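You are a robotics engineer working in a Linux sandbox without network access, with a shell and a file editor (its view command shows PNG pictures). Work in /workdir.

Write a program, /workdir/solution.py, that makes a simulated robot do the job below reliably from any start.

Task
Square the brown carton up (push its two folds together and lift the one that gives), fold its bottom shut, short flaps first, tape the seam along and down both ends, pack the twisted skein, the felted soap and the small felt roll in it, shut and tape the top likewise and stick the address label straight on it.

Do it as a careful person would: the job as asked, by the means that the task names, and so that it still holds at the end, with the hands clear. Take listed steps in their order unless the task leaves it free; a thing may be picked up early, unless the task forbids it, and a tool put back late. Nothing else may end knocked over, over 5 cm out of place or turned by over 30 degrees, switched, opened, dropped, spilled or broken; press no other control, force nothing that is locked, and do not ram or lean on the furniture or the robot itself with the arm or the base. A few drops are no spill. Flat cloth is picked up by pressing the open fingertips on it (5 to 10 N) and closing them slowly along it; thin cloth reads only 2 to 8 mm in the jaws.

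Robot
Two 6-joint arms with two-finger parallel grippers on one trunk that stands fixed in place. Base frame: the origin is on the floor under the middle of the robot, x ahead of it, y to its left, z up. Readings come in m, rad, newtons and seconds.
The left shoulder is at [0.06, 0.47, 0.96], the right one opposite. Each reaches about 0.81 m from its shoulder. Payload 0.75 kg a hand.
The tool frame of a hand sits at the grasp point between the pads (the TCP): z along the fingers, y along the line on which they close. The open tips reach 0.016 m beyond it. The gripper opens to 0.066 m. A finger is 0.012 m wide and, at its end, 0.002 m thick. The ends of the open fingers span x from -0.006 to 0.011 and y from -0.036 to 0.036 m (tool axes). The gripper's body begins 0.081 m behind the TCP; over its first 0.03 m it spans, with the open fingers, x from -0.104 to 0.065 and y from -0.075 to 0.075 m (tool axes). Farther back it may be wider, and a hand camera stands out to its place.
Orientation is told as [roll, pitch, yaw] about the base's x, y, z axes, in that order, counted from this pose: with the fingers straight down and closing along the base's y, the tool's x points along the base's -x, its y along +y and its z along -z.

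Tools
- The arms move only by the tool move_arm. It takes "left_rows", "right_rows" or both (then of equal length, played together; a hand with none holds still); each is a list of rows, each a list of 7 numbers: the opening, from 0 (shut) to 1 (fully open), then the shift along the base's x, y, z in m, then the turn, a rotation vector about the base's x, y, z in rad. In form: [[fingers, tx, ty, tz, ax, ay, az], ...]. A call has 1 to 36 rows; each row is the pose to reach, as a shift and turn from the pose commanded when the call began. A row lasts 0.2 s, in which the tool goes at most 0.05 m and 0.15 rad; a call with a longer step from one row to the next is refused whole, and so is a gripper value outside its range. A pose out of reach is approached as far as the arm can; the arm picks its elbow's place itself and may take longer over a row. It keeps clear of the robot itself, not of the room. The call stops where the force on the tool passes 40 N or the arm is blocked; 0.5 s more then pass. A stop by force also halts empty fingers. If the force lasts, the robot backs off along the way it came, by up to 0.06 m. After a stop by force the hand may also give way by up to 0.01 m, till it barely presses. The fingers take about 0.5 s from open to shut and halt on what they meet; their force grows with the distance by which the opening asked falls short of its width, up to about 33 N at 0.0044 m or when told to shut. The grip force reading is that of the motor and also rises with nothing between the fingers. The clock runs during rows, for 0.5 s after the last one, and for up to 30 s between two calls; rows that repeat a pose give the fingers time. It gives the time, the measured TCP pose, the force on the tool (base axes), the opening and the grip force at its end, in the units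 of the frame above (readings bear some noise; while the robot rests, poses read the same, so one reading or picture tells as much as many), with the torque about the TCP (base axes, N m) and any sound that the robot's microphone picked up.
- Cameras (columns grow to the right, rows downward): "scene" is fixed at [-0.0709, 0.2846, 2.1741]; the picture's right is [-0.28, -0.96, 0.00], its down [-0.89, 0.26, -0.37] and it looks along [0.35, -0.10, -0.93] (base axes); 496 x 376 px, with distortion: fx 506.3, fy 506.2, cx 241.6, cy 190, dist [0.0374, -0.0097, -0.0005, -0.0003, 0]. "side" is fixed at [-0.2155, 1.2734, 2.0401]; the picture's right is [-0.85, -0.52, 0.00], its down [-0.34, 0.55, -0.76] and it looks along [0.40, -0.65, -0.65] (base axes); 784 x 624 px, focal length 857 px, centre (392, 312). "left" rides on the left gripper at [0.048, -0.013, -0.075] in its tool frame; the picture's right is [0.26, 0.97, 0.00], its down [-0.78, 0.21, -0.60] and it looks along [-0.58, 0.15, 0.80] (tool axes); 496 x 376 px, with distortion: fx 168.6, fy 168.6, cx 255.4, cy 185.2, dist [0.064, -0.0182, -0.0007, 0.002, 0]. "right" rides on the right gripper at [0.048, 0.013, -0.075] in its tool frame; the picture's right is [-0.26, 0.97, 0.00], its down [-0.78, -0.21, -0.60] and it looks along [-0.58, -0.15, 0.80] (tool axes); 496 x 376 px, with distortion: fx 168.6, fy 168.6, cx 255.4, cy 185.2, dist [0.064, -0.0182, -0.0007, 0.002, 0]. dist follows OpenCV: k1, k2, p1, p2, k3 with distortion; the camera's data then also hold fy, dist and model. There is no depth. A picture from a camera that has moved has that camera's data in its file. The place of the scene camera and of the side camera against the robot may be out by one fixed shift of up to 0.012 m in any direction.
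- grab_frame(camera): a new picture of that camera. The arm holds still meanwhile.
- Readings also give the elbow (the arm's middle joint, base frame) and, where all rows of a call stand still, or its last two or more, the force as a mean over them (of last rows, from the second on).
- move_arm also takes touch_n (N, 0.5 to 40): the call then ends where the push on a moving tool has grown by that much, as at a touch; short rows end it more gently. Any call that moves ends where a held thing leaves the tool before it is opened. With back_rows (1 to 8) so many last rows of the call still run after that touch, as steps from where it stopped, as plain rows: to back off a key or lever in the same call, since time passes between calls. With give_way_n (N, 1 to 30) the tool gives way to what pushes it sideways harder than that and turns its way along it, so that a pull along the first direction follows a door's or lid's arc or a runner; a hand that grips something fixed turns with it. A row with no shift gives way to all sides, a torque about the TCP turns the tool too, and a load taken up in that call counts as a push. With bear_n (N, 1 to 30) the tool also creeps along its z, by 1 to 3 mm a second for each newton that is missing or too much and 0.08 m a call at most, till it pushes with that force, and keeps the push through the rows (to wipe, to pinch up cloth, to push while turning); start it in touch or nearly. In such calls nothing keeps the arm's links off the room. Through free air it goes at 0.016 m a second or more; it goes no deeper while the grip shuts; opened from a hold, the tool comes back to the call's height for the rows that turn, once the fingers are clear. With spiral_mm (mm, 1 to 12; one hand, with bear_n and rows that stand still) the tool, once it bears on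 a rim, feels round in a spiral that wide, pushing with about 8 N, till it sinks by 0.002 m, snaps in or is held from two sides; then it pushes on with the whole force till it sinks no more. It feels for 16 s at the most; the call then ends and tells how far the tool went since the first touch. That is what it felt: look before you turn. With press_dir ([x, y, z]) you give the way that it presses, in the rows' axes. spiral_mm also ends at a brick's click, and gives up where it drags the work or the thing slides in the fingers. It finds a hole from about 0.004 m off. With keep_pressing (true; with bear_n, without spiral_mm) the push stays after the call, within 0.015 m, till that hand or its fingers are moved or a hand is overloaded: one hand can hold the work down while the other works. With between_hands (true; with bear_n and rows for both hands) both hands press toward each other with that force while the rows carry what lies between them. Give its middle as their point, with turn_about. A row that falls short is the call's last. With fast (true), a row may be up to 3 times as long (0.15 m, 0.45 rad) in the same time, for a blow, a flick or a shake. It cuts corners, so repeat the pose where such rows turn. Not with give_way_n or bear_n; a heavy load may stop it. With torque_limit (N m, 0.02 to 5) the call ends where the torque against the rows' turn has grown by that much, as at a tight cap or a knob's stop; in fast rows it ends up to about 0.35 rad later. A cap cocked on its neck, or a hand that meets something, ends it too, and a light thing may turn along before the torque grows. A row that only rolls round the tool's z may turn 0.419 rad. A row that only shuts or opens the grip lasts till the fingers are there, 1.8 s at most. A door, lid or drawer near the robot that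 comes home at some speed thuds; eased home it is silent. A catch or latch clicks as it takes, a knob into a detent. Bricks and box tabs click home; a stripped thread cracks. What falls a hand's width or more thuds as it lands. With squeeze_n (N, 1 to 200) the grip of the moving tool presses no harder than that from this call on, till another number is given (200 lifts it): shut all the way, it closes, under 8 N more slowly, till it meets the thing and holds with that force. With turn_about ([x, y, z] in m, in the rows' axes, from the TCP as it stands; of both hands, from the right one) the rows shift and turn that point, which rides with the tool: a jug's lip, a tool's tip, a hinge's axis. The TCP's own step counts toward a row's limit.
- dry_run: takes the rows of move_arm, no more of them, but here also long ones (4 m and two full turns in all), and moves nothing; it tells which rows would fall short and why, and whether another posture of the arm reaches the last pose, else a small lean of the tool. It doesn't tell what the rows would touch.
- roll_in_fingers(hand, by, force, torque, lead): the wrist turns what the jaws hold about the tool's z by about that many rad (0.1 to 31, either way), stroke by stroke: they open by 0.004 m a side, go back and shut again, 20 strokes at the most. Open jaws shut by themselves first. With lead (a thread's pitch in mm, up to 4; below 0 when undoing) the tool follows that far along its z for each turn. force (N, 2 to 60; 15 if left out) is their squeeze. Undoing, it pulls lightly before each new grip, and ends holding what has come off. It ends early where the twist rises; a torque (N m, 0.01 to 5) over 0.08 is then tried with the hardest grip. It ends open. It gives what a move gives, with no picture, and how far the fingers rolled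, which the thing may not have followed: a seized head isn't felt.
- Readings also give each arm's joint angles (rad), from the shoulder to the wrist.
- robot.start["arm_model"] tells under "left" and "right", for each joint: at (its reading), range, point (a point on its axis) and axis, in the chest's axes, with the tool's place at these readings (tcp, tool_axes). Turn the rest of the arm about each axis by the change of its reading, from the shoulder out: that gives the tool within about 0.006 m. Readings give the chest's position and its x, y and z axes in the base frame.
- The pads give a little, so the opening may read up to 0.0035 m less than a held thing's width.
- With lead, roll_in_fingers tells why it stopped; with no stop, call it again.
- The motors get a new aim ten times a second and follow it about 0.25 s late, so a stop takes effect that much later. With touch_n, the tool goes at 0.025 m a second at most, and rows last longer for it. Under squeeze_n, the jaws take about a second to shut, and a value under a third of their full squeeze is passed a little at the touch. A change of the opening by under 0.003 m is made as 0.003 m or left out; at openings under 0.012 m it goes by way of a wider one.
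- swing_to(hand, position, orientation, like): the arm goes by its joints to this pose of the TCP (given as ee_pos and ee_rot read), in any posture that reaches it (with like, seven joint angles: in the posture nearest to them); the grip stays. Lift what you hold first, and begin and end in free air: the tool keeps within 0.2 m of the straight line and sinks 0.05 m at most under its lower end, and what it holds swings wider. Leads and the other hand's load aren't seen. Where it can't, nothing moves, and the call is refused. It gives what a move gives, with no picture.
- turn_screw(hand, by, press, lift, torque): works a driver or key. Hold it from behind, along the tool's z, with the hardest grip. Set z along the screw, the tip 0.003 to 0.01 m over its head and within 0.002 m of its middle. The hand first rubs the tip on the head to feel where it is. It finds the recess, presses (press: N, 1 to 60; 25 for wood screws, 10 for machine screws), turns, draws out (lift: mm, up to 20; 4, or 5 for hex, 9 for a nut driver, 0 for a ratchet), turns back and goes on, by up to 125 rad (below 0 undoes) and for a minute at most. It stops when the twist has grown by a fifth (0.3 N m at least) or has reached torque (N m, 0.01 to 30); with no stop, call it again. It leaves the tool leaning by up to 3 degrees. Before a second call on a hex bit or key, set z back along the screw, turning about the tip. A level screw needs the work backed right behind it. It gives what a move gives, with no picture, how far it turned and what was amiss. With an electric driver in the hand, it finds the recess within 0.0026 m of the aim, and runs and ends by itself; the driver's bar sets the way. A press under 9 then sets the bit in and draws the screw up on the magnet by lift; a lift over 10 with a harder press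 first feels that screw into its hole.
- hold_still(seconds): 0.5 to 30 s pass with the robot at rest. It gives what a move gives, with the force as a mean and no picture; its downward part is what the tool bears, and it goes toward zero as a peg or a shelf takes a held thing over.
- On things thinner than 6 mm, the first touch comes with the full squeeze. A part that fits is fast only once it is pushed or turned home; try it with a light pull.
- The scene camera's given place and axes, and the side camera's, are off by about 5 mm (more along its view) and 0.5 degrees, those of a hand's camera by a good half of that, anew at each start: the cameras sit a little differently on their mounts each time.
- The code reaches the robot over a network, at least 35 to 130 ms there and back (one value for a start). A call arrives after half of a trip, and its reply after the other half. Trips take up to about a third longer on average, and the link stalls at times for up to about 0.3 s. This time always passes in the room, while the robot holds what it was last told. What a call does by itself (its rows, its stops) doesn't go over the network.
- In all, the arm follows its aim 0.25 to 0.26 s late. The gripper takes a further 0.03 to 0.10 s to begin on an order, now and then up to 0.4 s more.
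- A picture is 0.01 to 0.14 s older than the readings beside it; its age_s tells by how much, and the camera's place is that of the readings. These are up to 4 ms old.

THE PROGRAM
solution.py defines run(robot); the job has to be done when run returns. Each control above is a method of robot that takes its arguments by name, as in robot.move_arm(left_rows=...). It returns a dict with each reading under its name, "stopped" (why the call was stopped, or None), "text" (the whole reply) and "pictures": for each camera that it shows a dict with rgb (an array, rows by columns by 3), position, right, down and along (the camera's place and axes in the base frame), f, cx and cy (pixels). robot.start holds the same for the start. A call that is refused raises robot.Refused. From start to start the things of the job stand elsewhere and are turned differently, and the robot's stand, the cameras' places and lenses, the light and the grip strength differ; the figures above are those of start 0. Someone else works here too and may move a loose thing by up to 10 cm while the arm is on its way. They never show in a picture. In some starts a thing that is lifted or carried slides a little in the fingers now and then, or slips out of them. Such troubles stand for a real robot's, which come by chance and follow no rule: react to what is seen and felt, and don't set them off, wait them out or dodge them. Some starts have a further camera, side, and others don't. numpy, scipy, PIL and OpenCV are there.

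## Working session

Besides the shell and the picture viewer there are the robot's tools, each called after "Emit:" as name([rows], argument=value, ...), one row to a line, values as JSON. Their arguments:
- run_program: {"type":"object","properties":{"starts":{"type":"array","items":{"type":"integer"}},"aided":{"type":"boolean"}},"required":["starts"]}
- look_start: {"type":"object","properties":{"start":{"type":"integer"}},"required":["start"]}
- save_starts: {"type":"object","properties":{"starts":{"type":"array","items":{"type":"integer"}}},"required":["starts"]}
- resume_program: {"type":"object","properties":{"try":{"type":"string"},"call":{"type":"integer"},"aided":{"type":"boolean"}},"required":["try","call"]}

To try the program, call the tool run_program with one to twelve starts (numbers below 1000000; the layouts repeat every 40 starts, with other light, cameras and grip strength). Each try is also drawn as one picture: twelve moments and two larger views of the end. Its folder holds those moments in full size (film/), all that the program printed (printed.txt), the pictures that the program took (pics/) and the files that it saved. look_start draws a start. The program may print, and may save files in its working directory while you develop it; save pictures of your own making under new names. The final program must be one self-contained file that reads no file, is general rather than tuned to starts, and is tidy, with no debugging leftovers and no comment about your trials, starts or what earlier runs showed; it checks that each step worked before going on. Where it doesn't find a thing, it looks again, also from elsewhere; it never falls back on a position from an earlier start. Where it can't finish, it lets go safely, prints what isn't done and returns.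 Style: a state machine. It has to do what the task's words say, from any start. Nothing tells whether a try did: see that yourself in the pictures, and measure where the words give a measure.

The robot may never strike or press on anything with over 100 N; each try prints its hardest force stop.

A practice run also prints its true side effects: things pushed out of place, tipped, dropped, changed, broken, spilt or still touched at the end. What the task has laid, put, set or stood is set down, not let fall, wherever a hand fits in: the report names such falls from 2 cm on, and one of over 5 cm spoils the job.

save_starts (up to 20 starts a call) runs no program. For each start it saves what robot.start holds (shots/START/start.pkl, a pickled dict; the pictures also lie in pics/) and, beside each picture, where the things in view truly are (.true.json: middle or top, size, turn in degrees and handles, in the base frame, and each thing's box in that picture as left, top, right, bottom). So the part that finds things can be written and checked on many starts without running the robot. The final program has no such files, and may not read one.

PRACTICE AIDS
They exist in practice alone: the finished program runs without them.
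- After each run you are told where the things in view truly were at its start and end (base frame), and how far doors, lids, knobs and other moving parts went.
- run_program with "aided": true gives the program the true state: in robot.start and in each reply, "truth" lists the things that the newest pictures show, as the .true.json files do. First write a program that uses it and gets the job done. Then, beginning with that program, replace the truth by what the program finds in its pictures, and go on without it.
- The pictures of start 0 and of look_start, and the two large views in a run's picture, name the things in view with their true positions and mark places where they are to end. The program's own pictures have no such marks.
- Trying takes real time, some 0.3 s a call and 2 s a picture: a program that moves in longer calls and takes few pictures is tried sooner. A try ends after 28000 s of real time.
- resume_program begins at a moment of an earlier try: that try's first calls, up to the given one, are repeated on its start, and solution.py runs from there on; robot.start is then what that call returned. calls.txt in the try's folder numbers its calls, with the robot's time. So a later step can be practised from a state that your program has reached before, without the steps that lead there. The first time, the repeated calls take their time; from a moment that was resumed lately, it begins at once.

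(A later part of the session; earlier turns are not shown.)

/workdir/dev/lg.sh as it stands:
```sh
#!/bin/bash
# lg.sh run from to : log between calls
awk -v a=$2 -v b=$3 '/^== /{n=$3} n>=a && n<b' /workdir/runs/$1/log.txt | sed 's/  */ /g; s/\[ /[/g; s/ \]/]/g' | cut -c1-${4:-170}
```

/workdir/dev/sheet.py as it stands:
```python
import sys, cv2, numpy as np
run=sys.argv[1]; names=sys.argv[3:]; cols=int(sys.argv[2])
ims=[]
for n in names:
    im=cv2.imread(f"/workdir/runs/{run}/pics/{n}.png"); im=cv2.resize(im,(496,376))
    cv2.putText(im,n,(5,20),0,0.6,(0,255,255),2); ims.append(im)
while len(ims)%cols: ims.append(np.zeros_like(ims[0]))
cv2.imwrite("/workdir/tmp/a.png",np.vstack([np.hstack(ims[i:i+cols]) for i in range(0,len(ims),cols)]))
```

```bash
cd /workdir; dev/lg.sh 177_start203 0 156 200 | head -120
```

```text
== survey 0
 [2 9s travel:558] l [0.305 0.421 1.005] e[1 1 1] r0 F[5 -1 2] w0.066 r [0.304 -0.419 1.006] e[0 1 2] r0 F[4 2 3] w0.066
 [5 13s travel:558] l [0.335 0.444 0.964] e[0 0 -2] r1 F[0 0 4] w0.066 r [0.334 -0.445 0.962] e[-1 -1 -4] r1 F[-2 1 2] w0.066
 [8 16s travel:558] l [0.345 0.32 0.987] e[-1 0 -2] r0 F[0 0 3] w0.066 r [0.346 -0.321 0.987] e[0 -1 -2] r0 F[-1 -1 3] w0.066
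 [11 20s travel:558] l [0.334 0.218 0.963] e[0 1 -2] r0 F[-4 4 -1] w0.066 r [0.335 -0.216 0.964] e[0 1 -1] r0 F[-3 -4 -2] w0.066
 [14 25s travel:558] l [0.29 0.177 0.99] e[1 0 3] r0 F[2 -6 1] w0.066 r [0.289 -0.178 0.989] e[0 -1 2] r0 F[2 4 1] w0.066
 [17 28s travel:558] l [0.326 0.161 0.948] e[-1 -1 0] r1 F[1 -2 3] w0.066 r [0.326 -0.162 0.948] e[-1 1 0] r0 F[0 1 4] w0.066
 [20 32s travel:558] l [0.308 0.204 0.985] e[0 1 -2] r1 F[-2 6 -2] w0.066 r [0.308 -0.202 0.986] e[0 1 -1] r0 F[-2 -5 -1] w0.066
 [23 34s travel:558] l [0.336 0.304 0.957] e[0 0 1] r0 F[3 -5 1] w0.066 r [0.335 -0.304 0.956] e[0 0 0] r0 F[4 6 0] w0.066
 [26 38s travel:558] l [0.281 0.327 1.022] e[0 0 3] r1 F[2 -3 3] w0.066 r [0.282 -0.328 1.021] e[1 -1 2] r1 F[2 3 3] w0.066
 [29 40s travel:558] l [0.206 0.271 1.021] e[1 2 -4] r0 F[-1 5 -4] w0.066 r [0.205 -0.27 1.025] e[-1 -1 0] r0 F[0 -4 -3] w0.066
 flat [0.371 0.129 -94.801] 0.75 ([0.375, 0.128, 0.742], -95.0)
 spot skein [0.312 0.339 20.313] 0.29 err [67. 47.] -30
== survey 32
 [33 54s travel:558] l [0.304 0.419 1.007] e[-1 -1 3] r0 F[5 -2 4] w0.066 r [0.304 -0.419 1.005] e[-1 1 1] r1 F[4 0 2] w0.066
 [36 58s travel:558] l [0.335 0.444 0.964] e[0 0 -2] r0 F[1 -1 4] w0.066 r [0.335 -0.443 0.964] e[-1 1 -2] r1 F[1 0 2] w0.066
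 [39 62s travel:558] l [0.347 0.321 0.988] e[1 1 -1] r0 F[1 1 4] w0.066 r [0.346 -0.321 0.988] e[0 -1 -1] r0 F[1 0 2] w0.066
 [42 65s travel:558] l [0.334 0.216 0.964] e[0 -1 -1] r0 F[-4 4 -2] w0.066 r [0.336 -0.218 0.966] e[1 -1 1] r0 F[-3 -3 -1] w0.066
 [45 71s travel:558] l [0.288 0.177 0.989] e[-1 0 2] r0 F[3 -5 0] w0.066 r [0.288 -0.177 0.988] e[-1 0 1] r0 F[3 6 2] w0.066
 [48 73s travel:558] l [0.328 0.162 0.948] e[1 0 1] r0 F[1 0 3] w0.066 r [0.326 -0.162 0.948] e[0 1 1] r1 F[0 0 3] w0.066
 [51 77s travel:558] l [0.308 0.203 0.985] e[-1 0 -2] r0 F[-4 5 -2] w0.066 r [0.308 -0.203 0.984] e[-1 0 -2] r0 F[-2 -5 -1] w0.066
 [54 80s travel:558] l [0.336 0.304 0.955] e[0 0 0] r0 F[5 -5 0] w0.066 r [0.335 -0.304 0.956] e[0 0 1] r0 F[3 6 1] w0.066
 [57 84s travel:558] l [0.281 0.327 1.022] e[0 0 3] r1 F[2 -4 3] w0.066 r [0.282 -0.327 1.021] e[1 0 2] r0 F[1 4 2] w0.066
 [60 86s travel:558] l [0.204 0.27 1.022] e[-1 0 -3] r1 F[-1 4 -3] w0.066 r [0.204 -0.269 1.025] e[-1 0 -1] r0 F[-1 -2 -4] w0.066
 flat [0.371 0.129 -94.858] 0.73 ([0.375, 0.128, 0.742], -95.0)
 spot skein [0.312 0.34 20.116] 0.29 err [67. 48.] -30
== survey 63
 [64 100s travel:558] l [0.304 0.419 1.007] e[0 -1 2] r0 F[5 -1 3] w0.066 r [0.304 -0.419 1.005] e[0 1 1] r0 F[2 1 1] w0.066
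 [67 104s travel:558] l [0.335 0.443 0.966] e[0 0 0] r0 F[0 0 3] w0.066 r [0.335 -0.444 0.964] e[0 0 -2] r1 F[0 0 3] w0.066
 [70 107s travel:558] l [0.345 0.321 0.987] e[0 1 -2] r1 F[2 0 3] w0.066 r [0.347 -0.319 0.986] e[1 1 -3] r1 F[1 -1 2] w0.066
 [73 110s travel:558] l [0.335 0.218 0.965] e[0 1 0] r0 F[-4 4 -2] w0.066 r [0.335 -0.218 0.966] e[0 -1 1] r0 F[-3 -4 -2] w0.066
 [76 116s travel:558] l [0.289 0.175 0.988] e[1 -2 1] r0 F[3 -5 1] w0.066 r [0.289 -0.177 0.989] e[0 0 2] r0 F[2 6 1] w0.066
 [79 118s travel:558] l [0.327 0.163 0.948] e[0 1 0] r0 F[0 0 4] w0.066 r [0.327 -0.163 0.947] e[1 0 -1] r1 F[0 -1 2] w0.066
 [82 122s travel:558] l [0.309 0.205 0.985] e[0 1 -1] r0 F[-2 6 -1] w0.066 r [0.309 -0.203 0.987] e[1 0 0] r0 F[-2 -3 -1] w0.066
 [85 125s travel:558] l [0.335 0.303 0.956] e[-1 -1 1] r0 F[4 -5 0] w0.066 r [0.335 -0.303 0.955] e[0 1 0] r0 F[4 5 0] w0.066
 [88 129s travel:558] l [0.282 0.327 1.021] e[1 0 2] r1 F[2 -3 2] w0.066 r [0.281 -0.328 1.02] e[0 -1 1] r1 F[2 2 2] w0.066
 [91 131s travel:558] l [0.205 0.271 1.022] e[-1 2 -3] r1 F[-2 3 -4] w0.066 r [0.207 -0.27 1.024] e[1 -1 -1] r0 F[-1 -2 -3] w0.066
 flat [0.372 0.129 -94.841] 0.74 ([0.375, 0.128, 0.742], -95.0)
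 spot skein [0.313 0.34 20.219] 0.29 err [68. 48.] -30
== survey 94
 [95 145s travel:558] l [0.304 0.418 1.007] e[-1 -2 3] r0 F[4 -2 2] w0.066 r [0.303 -0.42 1.007] e[-1 0 2] r0 F[5 1 3] w0.066
 [98 149s travel:558] l [0.336 0.444 0.966] e[1 0 0] r1 F[0 1 3] w0.066 r [0.335 -0.444 0.965] e[0 0 -2] r0 F[0 0 4] w0.066
 [101 152s travel:558] l [0.346 0.32 0.987] e[0 0 -2] r0 F[2 1 3] w0.066 r [0.346 -0.321 0.987] e[0 -1 -2] r0 F[0 -1 3] w0.066
 [104 156s travel:558] l [0.334 0.217 0.965] e[-1 0 0] r0 F[-4 4 -2] w0.066 r [0.334 -0.216 0.966] e[-1 1 1] r0 F[-3 -3 -1] w0.066
 [107 161s travel:558] l [0.29 0.176 0.989] e[1 0 2] r0 F[4 -5 1] w0.066 r [0.289 -0.177 0.988] e[1 0 1] r0 F[3 5 0] w0.066
 [110 164s travel:558] l [0.327 0.163 0.948] e[0 0 0] r0 F[2 0 3] w0.066 r [0.328 -0.162 0.947] e[1 0 0] r0 F[0 2 2] w0.066
 [113 168s travel:558] l [0.307 0.203 0.985] e[-2 0 -2] r0 F[-3 5 -1] w0.066 r [0.307 -0.203 0.987] e[-1 0 0] r0 F[-2 -5 -1] w0.066
 [116 170s travel:558] l [0.336 0.304 0.957] e[1 0 2] r0 F[4 -4 1] w0.066 r [0.335 -0.304 0.957] e[0 1 1] r0 F[5 5 1] w0.066
 [119 174s travel:558] l [0.281 0.327 1.02] e[0 0 2] r1 F[2 -2 3] w0.066 r [0.281 -0.328 1.021] e[0 -1 2] r1 F[2 2 3] w0.066
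 [122 176s travel:558] l [0.207 0.268 1.022] e[1 -1 -2] r1 F[-2 3 -4] w0.066 r [0.204 -0.27 1.023] e[-1 -1 -2] r0 F[-1 -2 -3] w0.066
 flat [0.371 0.13 -94.749] 0.74 ([0.375, 0.128, 0.742], -95.0)
 spot skein [0.313 0.34 20.214] 0.29 err [68. 48.] -30
== survey 125
 [126 189s travel:558] l [0.303 0.419 1.007] e[-2 -1 3] r1 F[4 -1 2] w0.066 r [0.304 -0.418 1.005] e[0 2 1] r0 F[4 1 2] w0.066
 [129 193s travel:558] l [0.336 0.445 0.964] e[1 1 -2] r1 F[0 0 4] w0.066 r [0.335 -0.444 0.964] e[0 0 -2] r1 F[0 0 3] w0.066
 [132 196s travel:558] l [0.346 0.321 0.988] e[0 1 0] r0 F[0 1 4] w0.066 r [0.344 -0.321 0.986] e[-1 -1 -2] r1 F[0 0 2] w0.066
 [135 200s travel:558] l [0.333 0.217 0.963] e[-2 0 -2] r0 F[-5 3 -2] w0.066 r [0.336 -0.217 0.967] e[2 0 2] r0 F[-3 -3 -2] w0.066
 [138 205s travel:558] l [0.29 0.176 0.988] e[1 -1 2] r0 F[3 -6 2] w0.066 r [0.289 -0.177 0.989] e[0 0 2] r0 F[2 5 1] w0.066
 [141 208s travel:558] l [0.327 0.162 0.947] e[0 0 -1] r0 F[0 -1 3] w0.066 r [0.326 -0.162 0.947] e[-1 0 -1] r0 F[0 2 3] w0.066
 [144 212s travel:558] l [0.309 0.204 0.985] e[1 1 -2] r1 F[-2 5 -2] w0.066 r [0.308 -0.204 0.986] e[0 0 -1] r0 F[-2 -5 -2] w0.066
 [147 214s travel:558] l [0.336 0.303 0.957] e[0 -1 2] r0 F[5 -5 1] w0.066 r [0.335 -0.304 0.957] e[0 1 1] r0 F[5 5 0] w0.066
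 [150 218s travel:558] l [0.281 0.327 1.021] e[0 0 2] r1 F[1 -3 3] w0.066 r [0.281 -0.328 1.02] e[0 -1 2] r1 F[1 3 1] w0.066
 [153 220s travel:558] l [0.205 0.27 1.021] e[-1 1 -3] r1 F[0 4 -4] w0.066 r [0.206 -0.27 1.023] e[0 -1 -2] r0 F[-1 -3 -3] w0.066
 flat [0.371 0.129 -94.817] 0.73 ([0.375, 0.128, 0.742], -95.0)
 spot skein [0.242 0.29 50.106] 0.80 err [-3. -2.] 0
 spot soap [0.35 0.355 -87.939] 0.85 err [-3. -1.] 1
 spot roll [0.452 0.311 -50.178] 0.86 err [-3. -4.] 1
 spot gun [0.441 -0.232 22.975] 0.81 err [-10. 0.] -0
 spot label [0.296 -0.441 -23.794] 0.78 err [-2. 2.] 1
```

```bash
cd /workdir; sed -n 180,345p dev/src/c_job.py
```

```text
        raise Unseen(f"the {name} is not to be seen")

    def lies_before(self, arm, name):
        """Whether a hand that is close to a thing sees it in its place."""
        view, place = self.eyes.look(arm), self.places[name]
        if name == "label":
            off, share = label_offset(view, place)
            return share > 0.45 and norm(off) < 0.02
        return apart(spot(name, [view], place, 0.13)[0], place) < 0.025

    def reach_for(self, arm, name, options, way_for):
        """Go to the second point of the best way to a thing, and see at both points that it still lies there. Gives that way."""
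        for attempt in range(5):
            chosen = self.hands.enter(arm, options, way_for, [name])
            if self.locate(name, arm):
                way = way_for(*chosen)
                self.go({arm: way[1]}, free=True)
                if attempt > 1 or self.lies_before(arm, name):
                    return way
                self.go({arm: way[0]})
        raise Trouble(f"the {name} does not stay where it is seen")

    def taken(self, arm, name, home, way):
        """Note that a hand has taken a thing, where it is to be put back, and the way down to there."""
        arm.holds, self.solid[name], self.homes[name] = name, [], (home, [pose[:2] for pose in way])

    def watch(self, *arms, flaps=()):
        """Find the carton anew, and the angles of these flaps; these arms are free to go and look."""
        for bearing, span, least in ((105, 0.13, 0.72), (135, 0.13, 0.68), (80, 0.24, 0.64)):
            if arms:
                self.hands.travel({arm: self.lookout(arm, self.carton.middle + 0.03 * Z, bearing, 51, 0.29) for arm in arms})
            numbers, share, carton = find_carton([self.carton] + self.maybe, self.eyes.look_all(), flaps, span)
            if share > least:
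                carton.numbers = numbers
                self.carton, self.solid["carton"], self.maybe = carton, carton.blocks(), []
                return
        raise Trouble("the carton does not show as it should")

    def confirm(self):
        """Make sure that nobody has moved the carton while a hand was on its way."""
        numbers, share, carton = find_carton([self.carton], self.eyes.look_all(), (), 0.13)
        if share > 0.68 and apart(numbers, carton.numbers) > 0.015:
            carton.numbers = numbers
            raise Trouble("the carton has been moved")

    def inspect(self):
        """Look at the squared carton with the free hands, and name the step that it is ready for."""
        loose = self.carton.pose in {"bottom up", "upright"} - self.taped
        self.watch(*(arm for arm in (self.L, self.R) if not arm.holds), flaps=FLAPS * loose)
        return self.next_step()

    def watch_lying(self, wide=0.132, unmoved=0.72):
        """Find the lying carton anew, flat or opened by some angle; tells whether it shows. unmoved: how well it must in its old place."""
        views = self.eyes.look_all()

        def find(place, angle, span):
            if angle < 5:
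                return *find_flat(views, place, span, min(40, 8 + 230 * span)), 0
            numbers, share = lying(place, angle).fit(views, span)
            return numbers[:3] + 0.072 * sin(numbers[3]) * heading(numbers[2]), share, 90 + numbers[3]

        others = sorted((a for a in (0, 12, 26, 42, 58, 74, 88) if abs(a - self.opening) > 5), key=lambda a: abs(a - self.opening))
        for angle, span in [(self.opening, 0.024), (self.opening, wide)] + [(a, wide) for a in others]:
            place, share, angle = find(self.flat, angle, span)
            if share > 0.6:
                place, share, angle = find(place, angle, 0.006)
            if share > (unmoved if apart(place, self.flat) < 0.006 else 0.72):
                self.flat, self.opening, self.carton = place, angle, lying(place, angle)
                self.solid["carton"] = self.carton.blocks() if angle else []
                return True
        return False

    def lies_still(self):
        place, opening = self.flat, self.opening
        return self.watch_lying(unmoved=0.63) and apart(place, self.flat) < 0.008 and abs(opening - self.opening) < 6

    def inspect_lying(self):
        """Look at the lying carton with both hands, and name the step that it is ready for."""
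        middle = level(self.flat, TABLE + 0.07 * sin(self.opening)) + 0.07 * cos(self.opening) * heading(self.flat[2])
        for bearing, away, wide in ((125, 0.27, 0.132), (100, 0.33, 0.25)):
            self.hands.travel({arm: self.lookout(arm, middle, bearing, away=away) for arm in (self.L, self.R)})
            if self.watch_lying(wide):
                return "make_room" if self.opening < 25 else "flatten" if self.opening < 72 else "stand_up"
        raise Trouble("the lying carton is not to be seen")

    def survey(self):
        """Look round with both hands, calibrate on what is seen and find the things."""
        self.solid["back"], views = [between((0.5, -1, 0), (1, 1, 1.04))], []
        for x, y, z, toward, tilt, roll in SURVEY:
            self.hands.travel({arm: (vec(x, y * arm.side, z), lean(toward * arm.side, tilt, roll * arm.side), 1)
                               for arm in (self.L, self.R)})
            views += [self.eyes.look(self.L), self.eyes.look(self.R)]
        views.append(self.eyes.look())
        self.flat, share = self.eyes.calibrate(views)
        if share < 0.55:
            return "survey"
        self.front = table_front(views)
        self.solid["back"] = [between((self.front + 0.35, -0.02, 0), (1, 0.7, 1.04)), between((self.front + 0.49, -1, 0), (1, 1, 1.1))]
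        for name in (*ITEMS, "gun", "label"):
            side = 1 if name in ITEMS else -1
            place, score = spot(name, [v for v in views if not v.arm or v.arm.side == side], (self.front + 0.2, 0.36 * side), 0.3)
            if score < 0.4:
                return "survey"
            self.note(name, place)
        self.carton, self.homes["gun"] = lying(self.flat, 0), (self.places["gun"], [])
        return "make_room"

    # ------------------------------------------------------------ squaring the carton

    def berth(self, yaw, wish, nearest=0.36, gap=0.045):
        """A place for the standing carton at the table's front, as near to the y wished for as other things allow."""
        x = max(nearest, self.front + 0.03 + 0.05 * abs(cos(yaw)) + 0.025 * abs(sin(yaw)))
        rim = np.array([rot(Z, yaw) @ vec(a, b, 0.03) for a in np.linspace(-0.105, 0.105, 5) for b in (-0.07, 0, 0.07)])
        things = [b for name in ITEMS for b in self.solid.get(name, [])]
        hand = self.R.balls(*self.to_handle(self.homes["gun"][0], 25, 0)[-1])

        def cost(y):
            balls = np.column_stack([rim + vec(x, y, TABLE), np.full(len(rim), gap)])
            walls = block((x, y, TABLE), yaw, (LONG + 0.03, SHORT + 0.03, 0.36))
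            return abs(y - wish) + 8 * overlap(balls, self.solid["gun"]) + 5 * overlap(balls, things) + 8 * overlap(hand, [walls])

        return vec(x, min(np.arange(-0.08, 0.12, 0.005), key=cost), yaw)

    def taping_berth(self):
        """With the seam across the right arm, the gun reaches both of its ends."""
        place = self.berth(ramp(self.front, 0.33, 0.38, -27, -35), ramp(self.front, 0.29, 0.37, 0.015, -0.01),
                           0.385 if self.carton.pose == "upright" else 0.36, 0.028)
        return level(place, azimuth(place - self.R.shoulder) - ramp(self.R.range_to(place), 0.62, 0.65, 84, 87.5))

    @property
    def astray(self):
        return apart(self.carton.numbers, self.taping_berth()) > 0.035 + 0.01 * self.visits["shove"]

    @property
    def packing_y(self):
        """The farther off the table is, the nearer to the left arm the carton is packed."""
        return ramp(self.front, 0.28, 0.38, 0.04, 0.09)

    def packing_berth(self):
        return self.berth(np.clip(self.carton.yaw, -20, 10), self.packing_y)

    def crowding(self, place, fingers=True):
        """How much the flat carton would run into other things at this place."""
        balls = sprawl(place, fingers)
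        return overlap(balls, self.solid["gun"]) + 0.5 * overlap(balls, [b for name in ITEMS for b in self.solid[name]])

    def hindrance(self, name, place):
        """How much a thing to pack would be in the way at this place: of squaring, or of the hand beside the open carton."""
        return overlap(sprawl(self.goal), footprint(name, place)) + max(0.0, self.packing_y + 0.21 - place[1])

    def make_room(self):
        """Choose where both hands get at the flat carton's folds, and name what has to be done first.

        The right arm pushes hardest on a carton that lies straight across, which counts for more with each attempt.
        A tape gun that keeps the carton too far from the right arm is moved aside by less than it may be out of place.
        """
        def cost(place):
            left, right = (level(place) + along * heading(place[2]) for along in (-0.12, 0.26))
            askew = (1 + self.visits["square"]) * abs(place[2] + 86) - 8
            return (10 * self.crowding(place) + 3 * max(0.0, abs(place[0] - x - 0.01) - 0.02) + max(0.0, abs(place[1] - 0.12) - 0.04)
                    + 4 * max(0.0, self.R.range_to(right) - 0.58) + 0.004 * max(0.0, askew)
                    + 0.05 * max(0.0, place[2] + 25 - azimuth(left - self.L.shoulder))
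                    + 0.3 * apart(place, self.flat) + 5 * self.crowding((place + self.flat) / 2, False))

        if not self.visits["drag_gun"] and self.R.range_to(self.taping_berth()) > 0.645:
            self.homes["gun"] = self.places["gun"] - 0.03 * Y, []
```

```bash
cd /workdir; grep -n "^def \|^class \|    def " dev/src/b_eyes.py; sed -n '/^def spot/,/^def label_offset/p' dev/src/b_eyes.py; cat tmp/sg.py; ls runs/177_start203/*.pkl | tr '\n' ' ' | sed 's#runs/177_start203/##g' | cut -c1-1500
```

```text
20:class View:
23:    def __init__(self, picture, camera, arm=None, gain=1.0):
38:    def place(self, mount):
49:    def project(self, points):
60:    def bearings(self, pixels):
65:    def on_plane(self, pixels, z):
70:    def at(image, pixels, outside=0):
77:    def clear(self, pixels):
80:    def mask(self, colour):
93:    def shows(self, colour, points):
98:    def sees(self, points, panels):
110:    def across(self, points, tangents):
116:    def edges(self, shape, window):
135:    def gaps(self, points, planes):
140:    def response(self, spread):
154:    def match(self, response, points, tangents):
161:def soften(residuals, scale):
166:def outline(lines, panels=()):
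172:def moved(shape, t, R):
177:def placed(shape, x, y, yaw):
181:def search(shape, views, guess, span, turn_span, step):
202:def refine(shape_of, start, spread, views, windows=(0.007, 0.004, 0.003, 0.002), play=0.0):
209:    def split(y):
213:    def gaps(y):
226:def stencil(part, yaw, cell, size):
237:def period(name):
242:def spot(name, views, guess, span, base=TABLE):
266:def label_offset(view, place):
278:def flat_carton():
289:def find_flat(views, guess, span, turn_span):
301:class Carton:
308:    def __init__(self, pose, x, y, yaw, shear=0.0):
312:    def at(self, place):
319:    def middle(self):
323:    def top(self):
327:    def yaw(self):
331:    def flaps(self):
335:    def creases(shear):
341:    def crease(self, flap):
346:    def on_flap(self, flap, angle, radius, off=0.0):
351:    def pinched(self, flap, angle, along, tilt, roll, radius=0.05):
357:    def shape(self, numbers, flaps=FLAPS, walls=True):
374:    def looks(self, numbers):
378:    def blocks(self):
382:    def flap_angle(self, numbers, flap, views):
403:    def fit(self, views, span, flaps=()):
418:    def tape_shown(self, views):
423:        def contrast(view, point, normal):
433:def find_carton(cartons, views, flaps, widest):
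446:def gun_seat(tilt, twist=0.0, roll=0.0, *slid):
452:def find_held_gun(view, p, R):
454:    def rim(radius, z, angles=range(0, 360, 8)):
457:    def seated(numbers):
475:def matches(views):
493:class Eyes:
496:    def __init__(self, hands):
501:    def look(self, arm=None):
506:    def look_all(self):
509:    def calibrate(self, views):
517:        def apply(y):
526:        def residuals(y, scale, found=None):
554:    def balance(self, views, place):
568:def table_front(views):
def spot(name, views, guess, span, base=TABLE):
    """The place (x, y, yaw) of a thing within a span of a guess, by its colours; and how well it shows."""
    parts = PARTS[name]
    radius = max(norm(np.abs(part[2]) + part[3]) for part in parts) + 0.013
    place, yaws = vec(*guess[:2], 0), np.arange(-0.5, 0.5, 7.5 / period(name)) * period(name)
    for cell, span in ((0.005, span), (0.002, 0.016)):
        size, reach = round(radius / cell), round(span / cell)
        steps = cell * np.arange(-size - reach, size + reach + 1)
        grid = np.stack(np.meshgrid(place[0] + steps, place[1] + steps, [base], indexing="ij"), axis=-1)[:, :, 0]
        scores, whole = 0.0, 0.0
        for part in parts:
            shown = np.array([view.shows(part[0], grid + part[1] * Z) for view in views])
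            seen = np.abs(shown).sum(axis=0)
            evidence = ((shown.sum(axis=0) + seen) / (2 * seen + 1e-6) - 0.3 * (seen > 0)).astype(np.float32)
            stencils = [stencil(part, place[2] + yaw, cell, size) for yaw in yaws]
            scores = scores + np.array([cv2.matchTemplate(evidence, s, cv2.TM_CCORR) for s in stencils])
            whole += (stencils[0] * ((stencils[0] > 0) - 0.3)).sum()
        weight = np.maximum(0.0, scores - scores.max() + (1e-6 if cell > 0.002 else 0.04) * whole)
        shifts = steps[size:-size]
        place += [np.sum(weight * axis) / weight.sum() for axis in (shifts[:, None], shifts, yaws[:, None, None])]
        yaws = np.arange(-15, 15.1, 1.5)
    return place, scores.max() / whole


def label_offset(view, place):
exec(open('/workdir/dev/off.py').read())
exec('def load(f):'+open('/workdir/dev/faces.py').read().split('def load(f):')[1].split('def unfolded')[0])
import glob
views,T,more=load('runs/172_start179/spot281.pkl')
print({k:v for k,v in T.get('teal tape gun').items()})
for v,pts in ((views[0],[(285,110),(275,70),(296,100),(200,100),(60,230),(330,140)]),(views[1],[(350,135),(345,125),(245,210),(280,180),(225,220)])):
    rgb=(cv2.GaussianBlur(v.rgb,(0,0),0.6)*v.gain).astype(np.float32); hsv=cv2.cvtColor(rgb,cv2.COLOR_RGB2HSV)
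    print([hsv[y,x].round(2).tolist() for x,y in pts])
COLOURS['orange']=((15,0.6,60),(38,1,400))
PARTS['upended gun']=[("orange",0.1,(0.035,0),(0.04,0.024),0.004,0),("teal",0.027,(-0.088,0),(0.063,0.016),0.004,0)]
period=lambda name: 360 if 'gun' in name else 180
ims=[]
for f in sorted(glob.glob('runs/172_start179/spot*.pkl')):
    views,T,more=load(f)
    if more[0]!='gun': continue
    p,s=spot('upended gun',views,more[1][0],0.13)
    print(f[-7:-4],len(views),p.round(3),round(s,2))
    if f[-7:-4] in('281','288','297'):
        for v in views[-2:]:
            im=v.rgb.copy(); im[v.mask('orange')>0]=(255,0,0); im[v.mask('teal')>0]=(0,0,255); ims.append(im[...,::-1])
cv2.imwrite('tmp/a.png',np.vstack([np.hstack(ims[0::2]),np.hstack(ims[1::2])]))
fit1008.pkl fit1042.pkl fit1053.pkl fit1066.pkl fit179.pkl fit183.pkl fit193.pkl fit197.pkl fit203.pkl fit212.pkl fit226.pkl fit230.pkl fit240.pkl fit249.pkl fit255.pkl fit262.pkl fit349.pkl fit364.pkl fit375.pkl fit379.pkl fit394.pkl fit475.pkl fit490.pkl fit501.pkl fit505.pkl fit520.pkl fit601.pkl fit616.pkl fit627.pkl fit631.pkl fit646.pkl fit726.pkl fit735.pkl fit744.pkl fit748.pkl fit758.pkl fit763.pkl fit770.pkl fit784.pkl fit788.pkl fit812.pkl fit816.pkl fit843.pkl fit847.pkl fit859.pkl fit864.pkl fit871.pkl fit875.pkl fit883.pkl fit887.pkl fit896.pkl fit909.pkl fit913.pkl fit923.pkl fit932.pkl fit938.pkl fit945.pkl held303.pkl held306.pkl held308.pkl held314.pkl held316.pkl held318.pkl held320.pkl held322.pkl held324.pkl held326.pkl held328.pkl held330.pkl held334.pkl held434.pkl held436.pkl held438.pkl held441.pkl held443.pkl held445.pkl held447.pkl held449.pkl held451.pkl held453.pkl held455.pkl held457.pkl held459.pkl held461.pkl held465.pkl held564.pkl held567.pkl held569.pkl held571.pkl held573.pkl held575.pkl held577.pkl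 held579.pkl held581.pkl held583.pkl held585.pkl held591.pkl lab1022.pkl lab1025.pkl spot1015.pkl spot1020.pkl spot1056.pkl spot1059.pkl spot1069.pkl spot265.pkl spot267.pkl spot397.pkl spot400.pkl spot402.pkl spot523.pkl spot526.pkl spot528.pkl spot649.pkl spot652.pkl spot654.pkl spot775.pkl spot777.pkl spot801.pkl spot803.pkl spot831.pkl spot833.pkl spot948.pkl spot950.pkl state000.pkl state032.pkl state063.pkl state094.pkl state1003.pkl state1
```

```bash
cd /workdir; sed -n 1,108p dev/src/b_eyes.py; sed -n 493,590p dev/src/b_eyes.py; cat dev/off.py; ls runs/177_start203/pics | head -30 | tr '\n' ' '
```

```text
# ---------------------------------------------------------------- pictures

CARD = vec(170, 136, 99)
# Lowest and highest hue, saturation and brightness, once the carton has been made to look like CARD.
COLOURS = {"purple": ((240, 0.22, 30), (325, 1, 300)), "pink": ((335, 0.3, 120), (376, 1, 400)),
           "green": ((80, 0.28, 45), (140, 1, 300)), "teal": ((152, 0.34, 55), (200, 1, 300)),
           "white": ((0, 0, 150), (360, 0.17, 600)), "card": ((18, 0.25, 25), (46, 0.85, 260)),
           "orange": ((15, 0.58, 60), (38, 1, 400))}
# Parts of things: colour, height, middle, half sizes, corner radius, and half the width of a paper band round it.
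PARTS = {"skein": [("purple", 0.018, (0, 0), (0.075, 0.018), 0.016, 0.018)],
         "roll": [("green", 0.019, (0, 0), (0.065, 0.019), 0.004, 0.018)],
         "soap": [("pink", 0.016, (0, 0), (0.041, 0.027), 0.018, 0.012)],
         "gun": [("teal", 0.054, (0.04, 0.0085), (0.037, 0.037), 0.037, 0), ("teal", 0.029, (-0.093, -0.018), (0.06, 0.012), 0.004, 0)],
         "standing gun": [("orange", 0.075, (0.04, 0), (0.05, 0.026), 0.004, 0), ("teal", 0.027, (-0.09, 0), (0.063, 0.016), 0.004, 0)],
         "label": [("white", 0.075, (0, 0), (0.057, 0.038), 0, 0)]}


class View:
    """One picture, with the place of its camera."""

    def __init__(self, picture, camera, arm=None, gain=1.0):
        self.rgb, self.camera, self.arm, self.gain = np.ascontiguousarray(picture["rgb"]), camera, arm, gain
        self.given = np.array(picture["position"], float), np.column_stack([picture[k] for k in ("right", "down", "along")])
        self.K = np.array([[picture["f"], 0, picture["cx"]], [0, picture.get("fy", picture["f"]), picture["cy"]], [0, 0, 1]])
        self.dist = np.array(picture.get("dist", np.zeros(5)), float)
        if arm:
            self.raw, self.model = arm.raw, arm.fk(arm.raw[2])[:2]
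        smooth = cv2.GaussianBlur(self.rgb.astype(np.float32), (0, 0), 0.8)
        self.log = np.log(smooth + 10)
        bright, dull = smooth.max(axis=2), smooth.min(axis=2)
        grey = ((bright < 115) & (bright - dull < 0.18 * bright + 5)).astype(np.uint8)
        self.robot = cv2.dilate(cv2.morphologyEx(grey, cv2.MORPH_OPEN, np.ones((4, 4))), np.ones((5, 5)))
        self.position, self.axes = self.given
        self.responses = {}

    def place(self, mount):
        """Correct the camera's place for its mount (turn, shift) and for the offsets of the arm that bears it."""
        position, axes = self.given
        position, axes = position + axes @ mount[3:], axes @ turn(mount[:3])
        if self.arm:
            (p, _, q), (p0, R0) = self.raw, self.model
            p1, R1 = self.arm.pose(q + self.arm.offset)
            position, axes = p + p1 - p0 + R1 @ R0.T @ (position - p), R1 @ R0.T @ axes
        self.position, self.axes = position, axes
        return self

    def project(self, points):
        local = (points - self.position) @ self.axes
        depth = np.maximum(local[..., 2], 1e-6)
        x, y = local[..., 0] / depth, local[..., 1] / depth
        k1, k2, p1, p2, k3 = self.dist
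        r2 = np.minimum(x * x + y * y, 4.0)
        scale = 1 + r2 * (k1 + r2 * (k2 + r2 * k3))
        u = (x * scale + 2 * p1 * x * y + p2 * (r2 + 2 * x * x)) * self.K[0, 0] + self.K[0, 2]
        v = (y * scale + 2 * p2 * x * y + p1 * (r2 + 2 * y * y)) * self.K[1, 1] + self.K[1, 2]
        return np.where((r2 < 4.0)[..., None], np.stack([u, v], axis=-1), -1e3)

    def bearings(self, pixels):
        """Directions in the camera's own axes."""
        flat = cv2.undistortPoints(np.asarray(pixels, float).reshape(-1, 1, 2), self.K, self.dist)[:, 0]
        return units(np.column_stack([flat, np.ones(len(flat))]))

    def on_plane(self, pixels, z):
        rays = self.bearings(pixels) @ self.axes.T
        return self.position + rays * ((z - self.position[2]) / np.minimum(rays[:, 2:], -1e-3))

    @staticmethod
    def at(image, pixels, outside=0):
        column, row = np.rint(pixels[..., 0]).astype(int), np.rint(pixels[..., 1]).astype(int)
        inside = (column > 1) & (row > 1) & (column < image.shape[1] - 2) & (row < image.shape[0] - 2)
        values = image[row * inside, column * inside]
        values[~inside] = outside
        return values

    def clear(self, pixels):
        return self.at(self.robot, pixels, 1) == 0

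    def mask(self, colour):
        """Which pixels have this colour; overexposed channels count as brighter, and dark print as part of white paper."""
        raw = cv2.GaussianBlur(self.rgb, (0, 0), 0.6)
        rgb = (raw * self.gain).astype(np.float32)
        brighter = rgb.max(axis=2, keepdims=True) if colour == "white" else 1.25 * rgb
        hsv = cv2.cvtColor(np.where(raw > 247, brighter, rgb), cv2.COLOR_RGB2HSV)
        low, high = COLOURS[colour]
        hsv[..., 0] = (hsv[..., 0] - low[0]) % 360 + low[0]
        mask = ((hsv >= low) & (hsv <= high)).all(axis=2).astype(np.uint8)
        if colour == "white":
            cv2.drawContours(mask, cv2.findContours(mask, cv2.RETR_EXTERNAL, cv2.CHAIN_APPROX_SIMPLE)[0], -1, 1, -1)
        return mask

    def shows(self, colour, points):
        """1 where points have this colour, -1 where they have another, 0 where they can't be seen."""
        pixels = self.project(points)
        return np.where(self.at(self.mask(colour), pixels) > 0, 1.0, -1.0 * self.clear(pixels))

    def sees(self, points, panels):
        """Which points no panel (corner and two sides) hides."""
        seen = np.ones(len(points), bool)
        away = np.linalg.norm(points - self.position, axis=1)
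        for corner, a, b in panels:
            inverse = np.linalg.inv(np.column_stack([a, b, np.cross(a, b)]))
            eye, ray = inverse @ (self.position - corner), (points - self.position) @ inverse.T
            k = -eye[2] / np.where(np.abs(ray[:, 2]) < 1e-9, 1e-9, ray[:, 2])
            hit = eye[:2] + k[:, None] * ray[:, :2]
            seen &= ~((k > 0) & ((1 - k) * away > 0.008) & (np.abs(hit - 0.5) < 0.51).all(axis=1))
        return seen
class Eyes:
    """Takes pictures and works out where the cameras and the hands truly are."""

    def __init__(self, hands):
        self.hands = hands
        self.mounts = {camera: np.zeros(6) for camera in ("left", "right", "scene")}
        self.gains = dict.fromkeys(self.mounts, 1.0)

    def look(self, arm=None):
        camera = arm.name if arm else "scene"
        picture = self.hands.robot.grab_frame(camera=camera)["pictures"][camera]
        return View(picture, camera, arm, self.gains[camera]).place(self.mounts[camera])

    def look_all(self):
        return [self.look(self.hands.L), self.look(self.hands.R), self.look()]

    def calibrate(self, views):
        """Fit joint offsets, camera mounts and the flat carton's place to features and edges; gives that place."""
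        arms, pairs, flat = (self.hands.L, self.hands.R), matches(views), flat_carton()
        first, second = pairs[:, 0].astype(int), pairs[:, 1].astype(int)
        per_arm = [0.02] * 3 + [0.07] * 3 + [0.004] * 3 + [0.005] * 3 + [0.003] * 3
        spread = np.array(per_arm * 2 + [0.01] * 3 + [0.012] * 3 + [0.05, 0.05, 10])
        base = np.zeros(len(spread))

        def apply(y):
            x = base + y * spread
            for arm, part in zip(arms, (x[:15], x[15:30])):
                arm.offset, arm.shift, self.mounts[arm.name] = part[:6], part[6:9], part[9:]
            self.mounts["scene"] = x[30:36]
            for view in views:
                view.place(self.mounts[view.camera])
            return x[36:]

        def residuals(y, scale, found=None):
            points = placed(flat, *apply(y))[0]
            places, axes = np.array([v.position for v in views]), np.array([v.axes for v in views])
            a, b = np.einsum("nij,nj->ni", axes[first], pairs[:, 2:5]), np.einsum("nij,nj->ni", axes[second], pairs[:, 5:])
            na, nb = np.cross(places[second] - places[first], a), np.cross(places[second] - places[first], b)
            parts = [soften((na * b).sum(axis=1) / np.sqrt((na ** 2 + nb ** 2).sum(axis=1)) / 0.003, scale), 2 * y]
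            if found:
                gaps = [v.gaps(points[which], planes) for v, (which, planes, _) in zip(views, found)]
                return np.concatenate(parts + [soften(np.concatenate(gaps), scale)])
            drift = [np.mean([v.position - v.given[0] for v in views if v.arm is arm], axis=0) / 0.002 for arm in arms]
            return np.concatenate(parts + drift)

        y = np.zeros(len(spread))
        for scale in (10, 3, 1.5):
            y = least_squares(residuals, y, args=(scale,), max_nfev=8).x
        apply(y)
        base[36:], share = find_flat(views, (0.44, 0.12, -90), 0.24, 48)
        for window in (0.01, 0.006, 0.003, 0.002):
            shape = placed(flat, *apply(y))
            found = [view.edges(shape, window * (1.5 if view.arm is None else 1)) for view in views]
            y = least_squares(residuals, y, args=(1.5, found), max_nfev=5).x
        place = apply(y)
        for arm in arms:
            arm.correct()
            arm.adopt()
        self.balance(views, place)
        return place, share

    def balance(self, views, place):
        """Even out each camera's brightness and colour cast on the flat carton."""
        face = outline([(vec(-0.1, y, 0.008), vec(0.24, y, 0.008), 16) for y in (-0.09, -0.03, 0.03, 0.09)])
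        points, seen = placed(face, *place)[0], {camera: [np.zeros((0, 3))] for camera in self.gains}
        for view in views:
            pixels = view.project(points)
            seen[view.camera].append(view.at(view.rgb, pixels)[view.clear(pixels)])
        for camera, colours in seen.items():
            if sum(map(len, colours)) > 10:
                self.gains[camera] = CARD / np.median(np.vstack(colours), axis=0)
        for view in views:
            view.gain = self.gains[view.camera]


def table_front(views):
    """The x of the table's front edge."""
    xs = np.arange(0.16, 0.45, 0.003)
    points = np.array([[(x, y, TABLE) for y in np.arange(-0.4, 0.5, 0.015)] for x in xs])
    return xs[np.argmax(sum(view.match(view.response(1), points, Y).sum(axis=1) for view in views))]
import sys, pickle, time, glob
sys.path.insert(0, '/workdir/dev')
exec(open('/workdir/dev/src/a_base.py').read()); exec(open('/workdir/dev/src/b_eyes.py').read())
import lay
from PIL import Image
np.set_printoptions(precision=1, suppress=True, linewidth=200)
class Fake:
    def __init__(self, start): self.start = start
def survey(s):
    start, log = pickle.load(open(f'/workdir/runs/060_start{s}/survey.pkl', 'rb'))
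    h = Hands(Fake(start)); e = Eyes(h); views = []
    for cam, r in log:
        a = {'left': h.L, 'right': h.R}.get(cam)
        if a:
            a.read(start); p0, R0, _ = a.raw; c0 = start['pictures'][cam]; c = r['pictures'][cam]
            A = lambda c: np.column_stack([c[k] for k in ("right", "down", "along")])
            R = Rotation.from_matrix(A(c) @ A(c0).T @ R0).as_matrix(); p = c['position'] - R @ R0.T @ (c0['position'] - p0)
            a.raw = p, R, max(a.postures(p, R)[0], key=lambda q: q[4])
        views.append(View(r['pictures'][cam], cam, {'left': h.L, 'right': h.R}.get(cam)))
    truth = {t['name']: t for _, r in log for t in r['truth']}
    return h, e, views, {**lay.things(s), **truth}
def calibrated(s):
    h, e, views, T = survey(s)
    h.L.offset, h.L.shift, h.R.offset, h.R.shift, e.mounts = pickle.load(open(f'/workdir/tmp/cal{s}.pkl', 'rb'))
    for v in views: v.place(e.mounts[v.camera])
    e.balance(views, (*T['brown carton']['centre'][:2], T['brown carton']['yaw']))
    return h, e, views, T
000_left.json 000_left.png 000_right.json 000_right.png 000_scene.json 000_scene.png 000_side.json 000_side.png 004_left.json 004_left.png 005_right.json 005_right.png 008_left.json 008_left.png 009_right.json 009_right.png 011_left.json 011_left.png 012_right.json 012_right.png 015_left.json 015_left.png 016_right.json 016_right.png 019_left.json 019_left.png 020_right.json 020_right.png 022_left.json 022_left.png 
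```

```bash
cd /workdir; python3 dev/sheet.py 177_start203 3 004_left 008_left 011_left 015_left 019_left 022_left 2>&1 | tail -2; ls runs/177_start203/pics | grep -E '^0[2-4].*(left|scene).png' | tr '\n' ' '; grep -n "^SURVEY" -A4 dev/src/c_job.py
```

```text
022_left.png 026_left.png 029_left.png 033_left.png 036_left.png 038_scene.png 041_left.png 044_left.png 048_left.png 29:SURVEY = [(0.30, 0.42, 1.02, 0, 15, 0), (0.33, 0.45, 0.98, -50, 30, 0), (0.34, 0.33, 1.0, -60, 45, 50),
30-          (0.33, 0.22, 0.98, -30, 20, 90), (0.28, 0.18, 1.0, -20, 35, 0), (0.32, 0.17, 0.96, -50, 40, -60),
31-          (0.30, 0.20, 1.0, 20, 35, -40), (0.33, 0.30, 0.97, 40, 25, 0), (0.27, 0.33, 1.03, -15, 45, 0),
32-          (0.2, 0.27, 1.04, -10, 20, 0)]
33-
```

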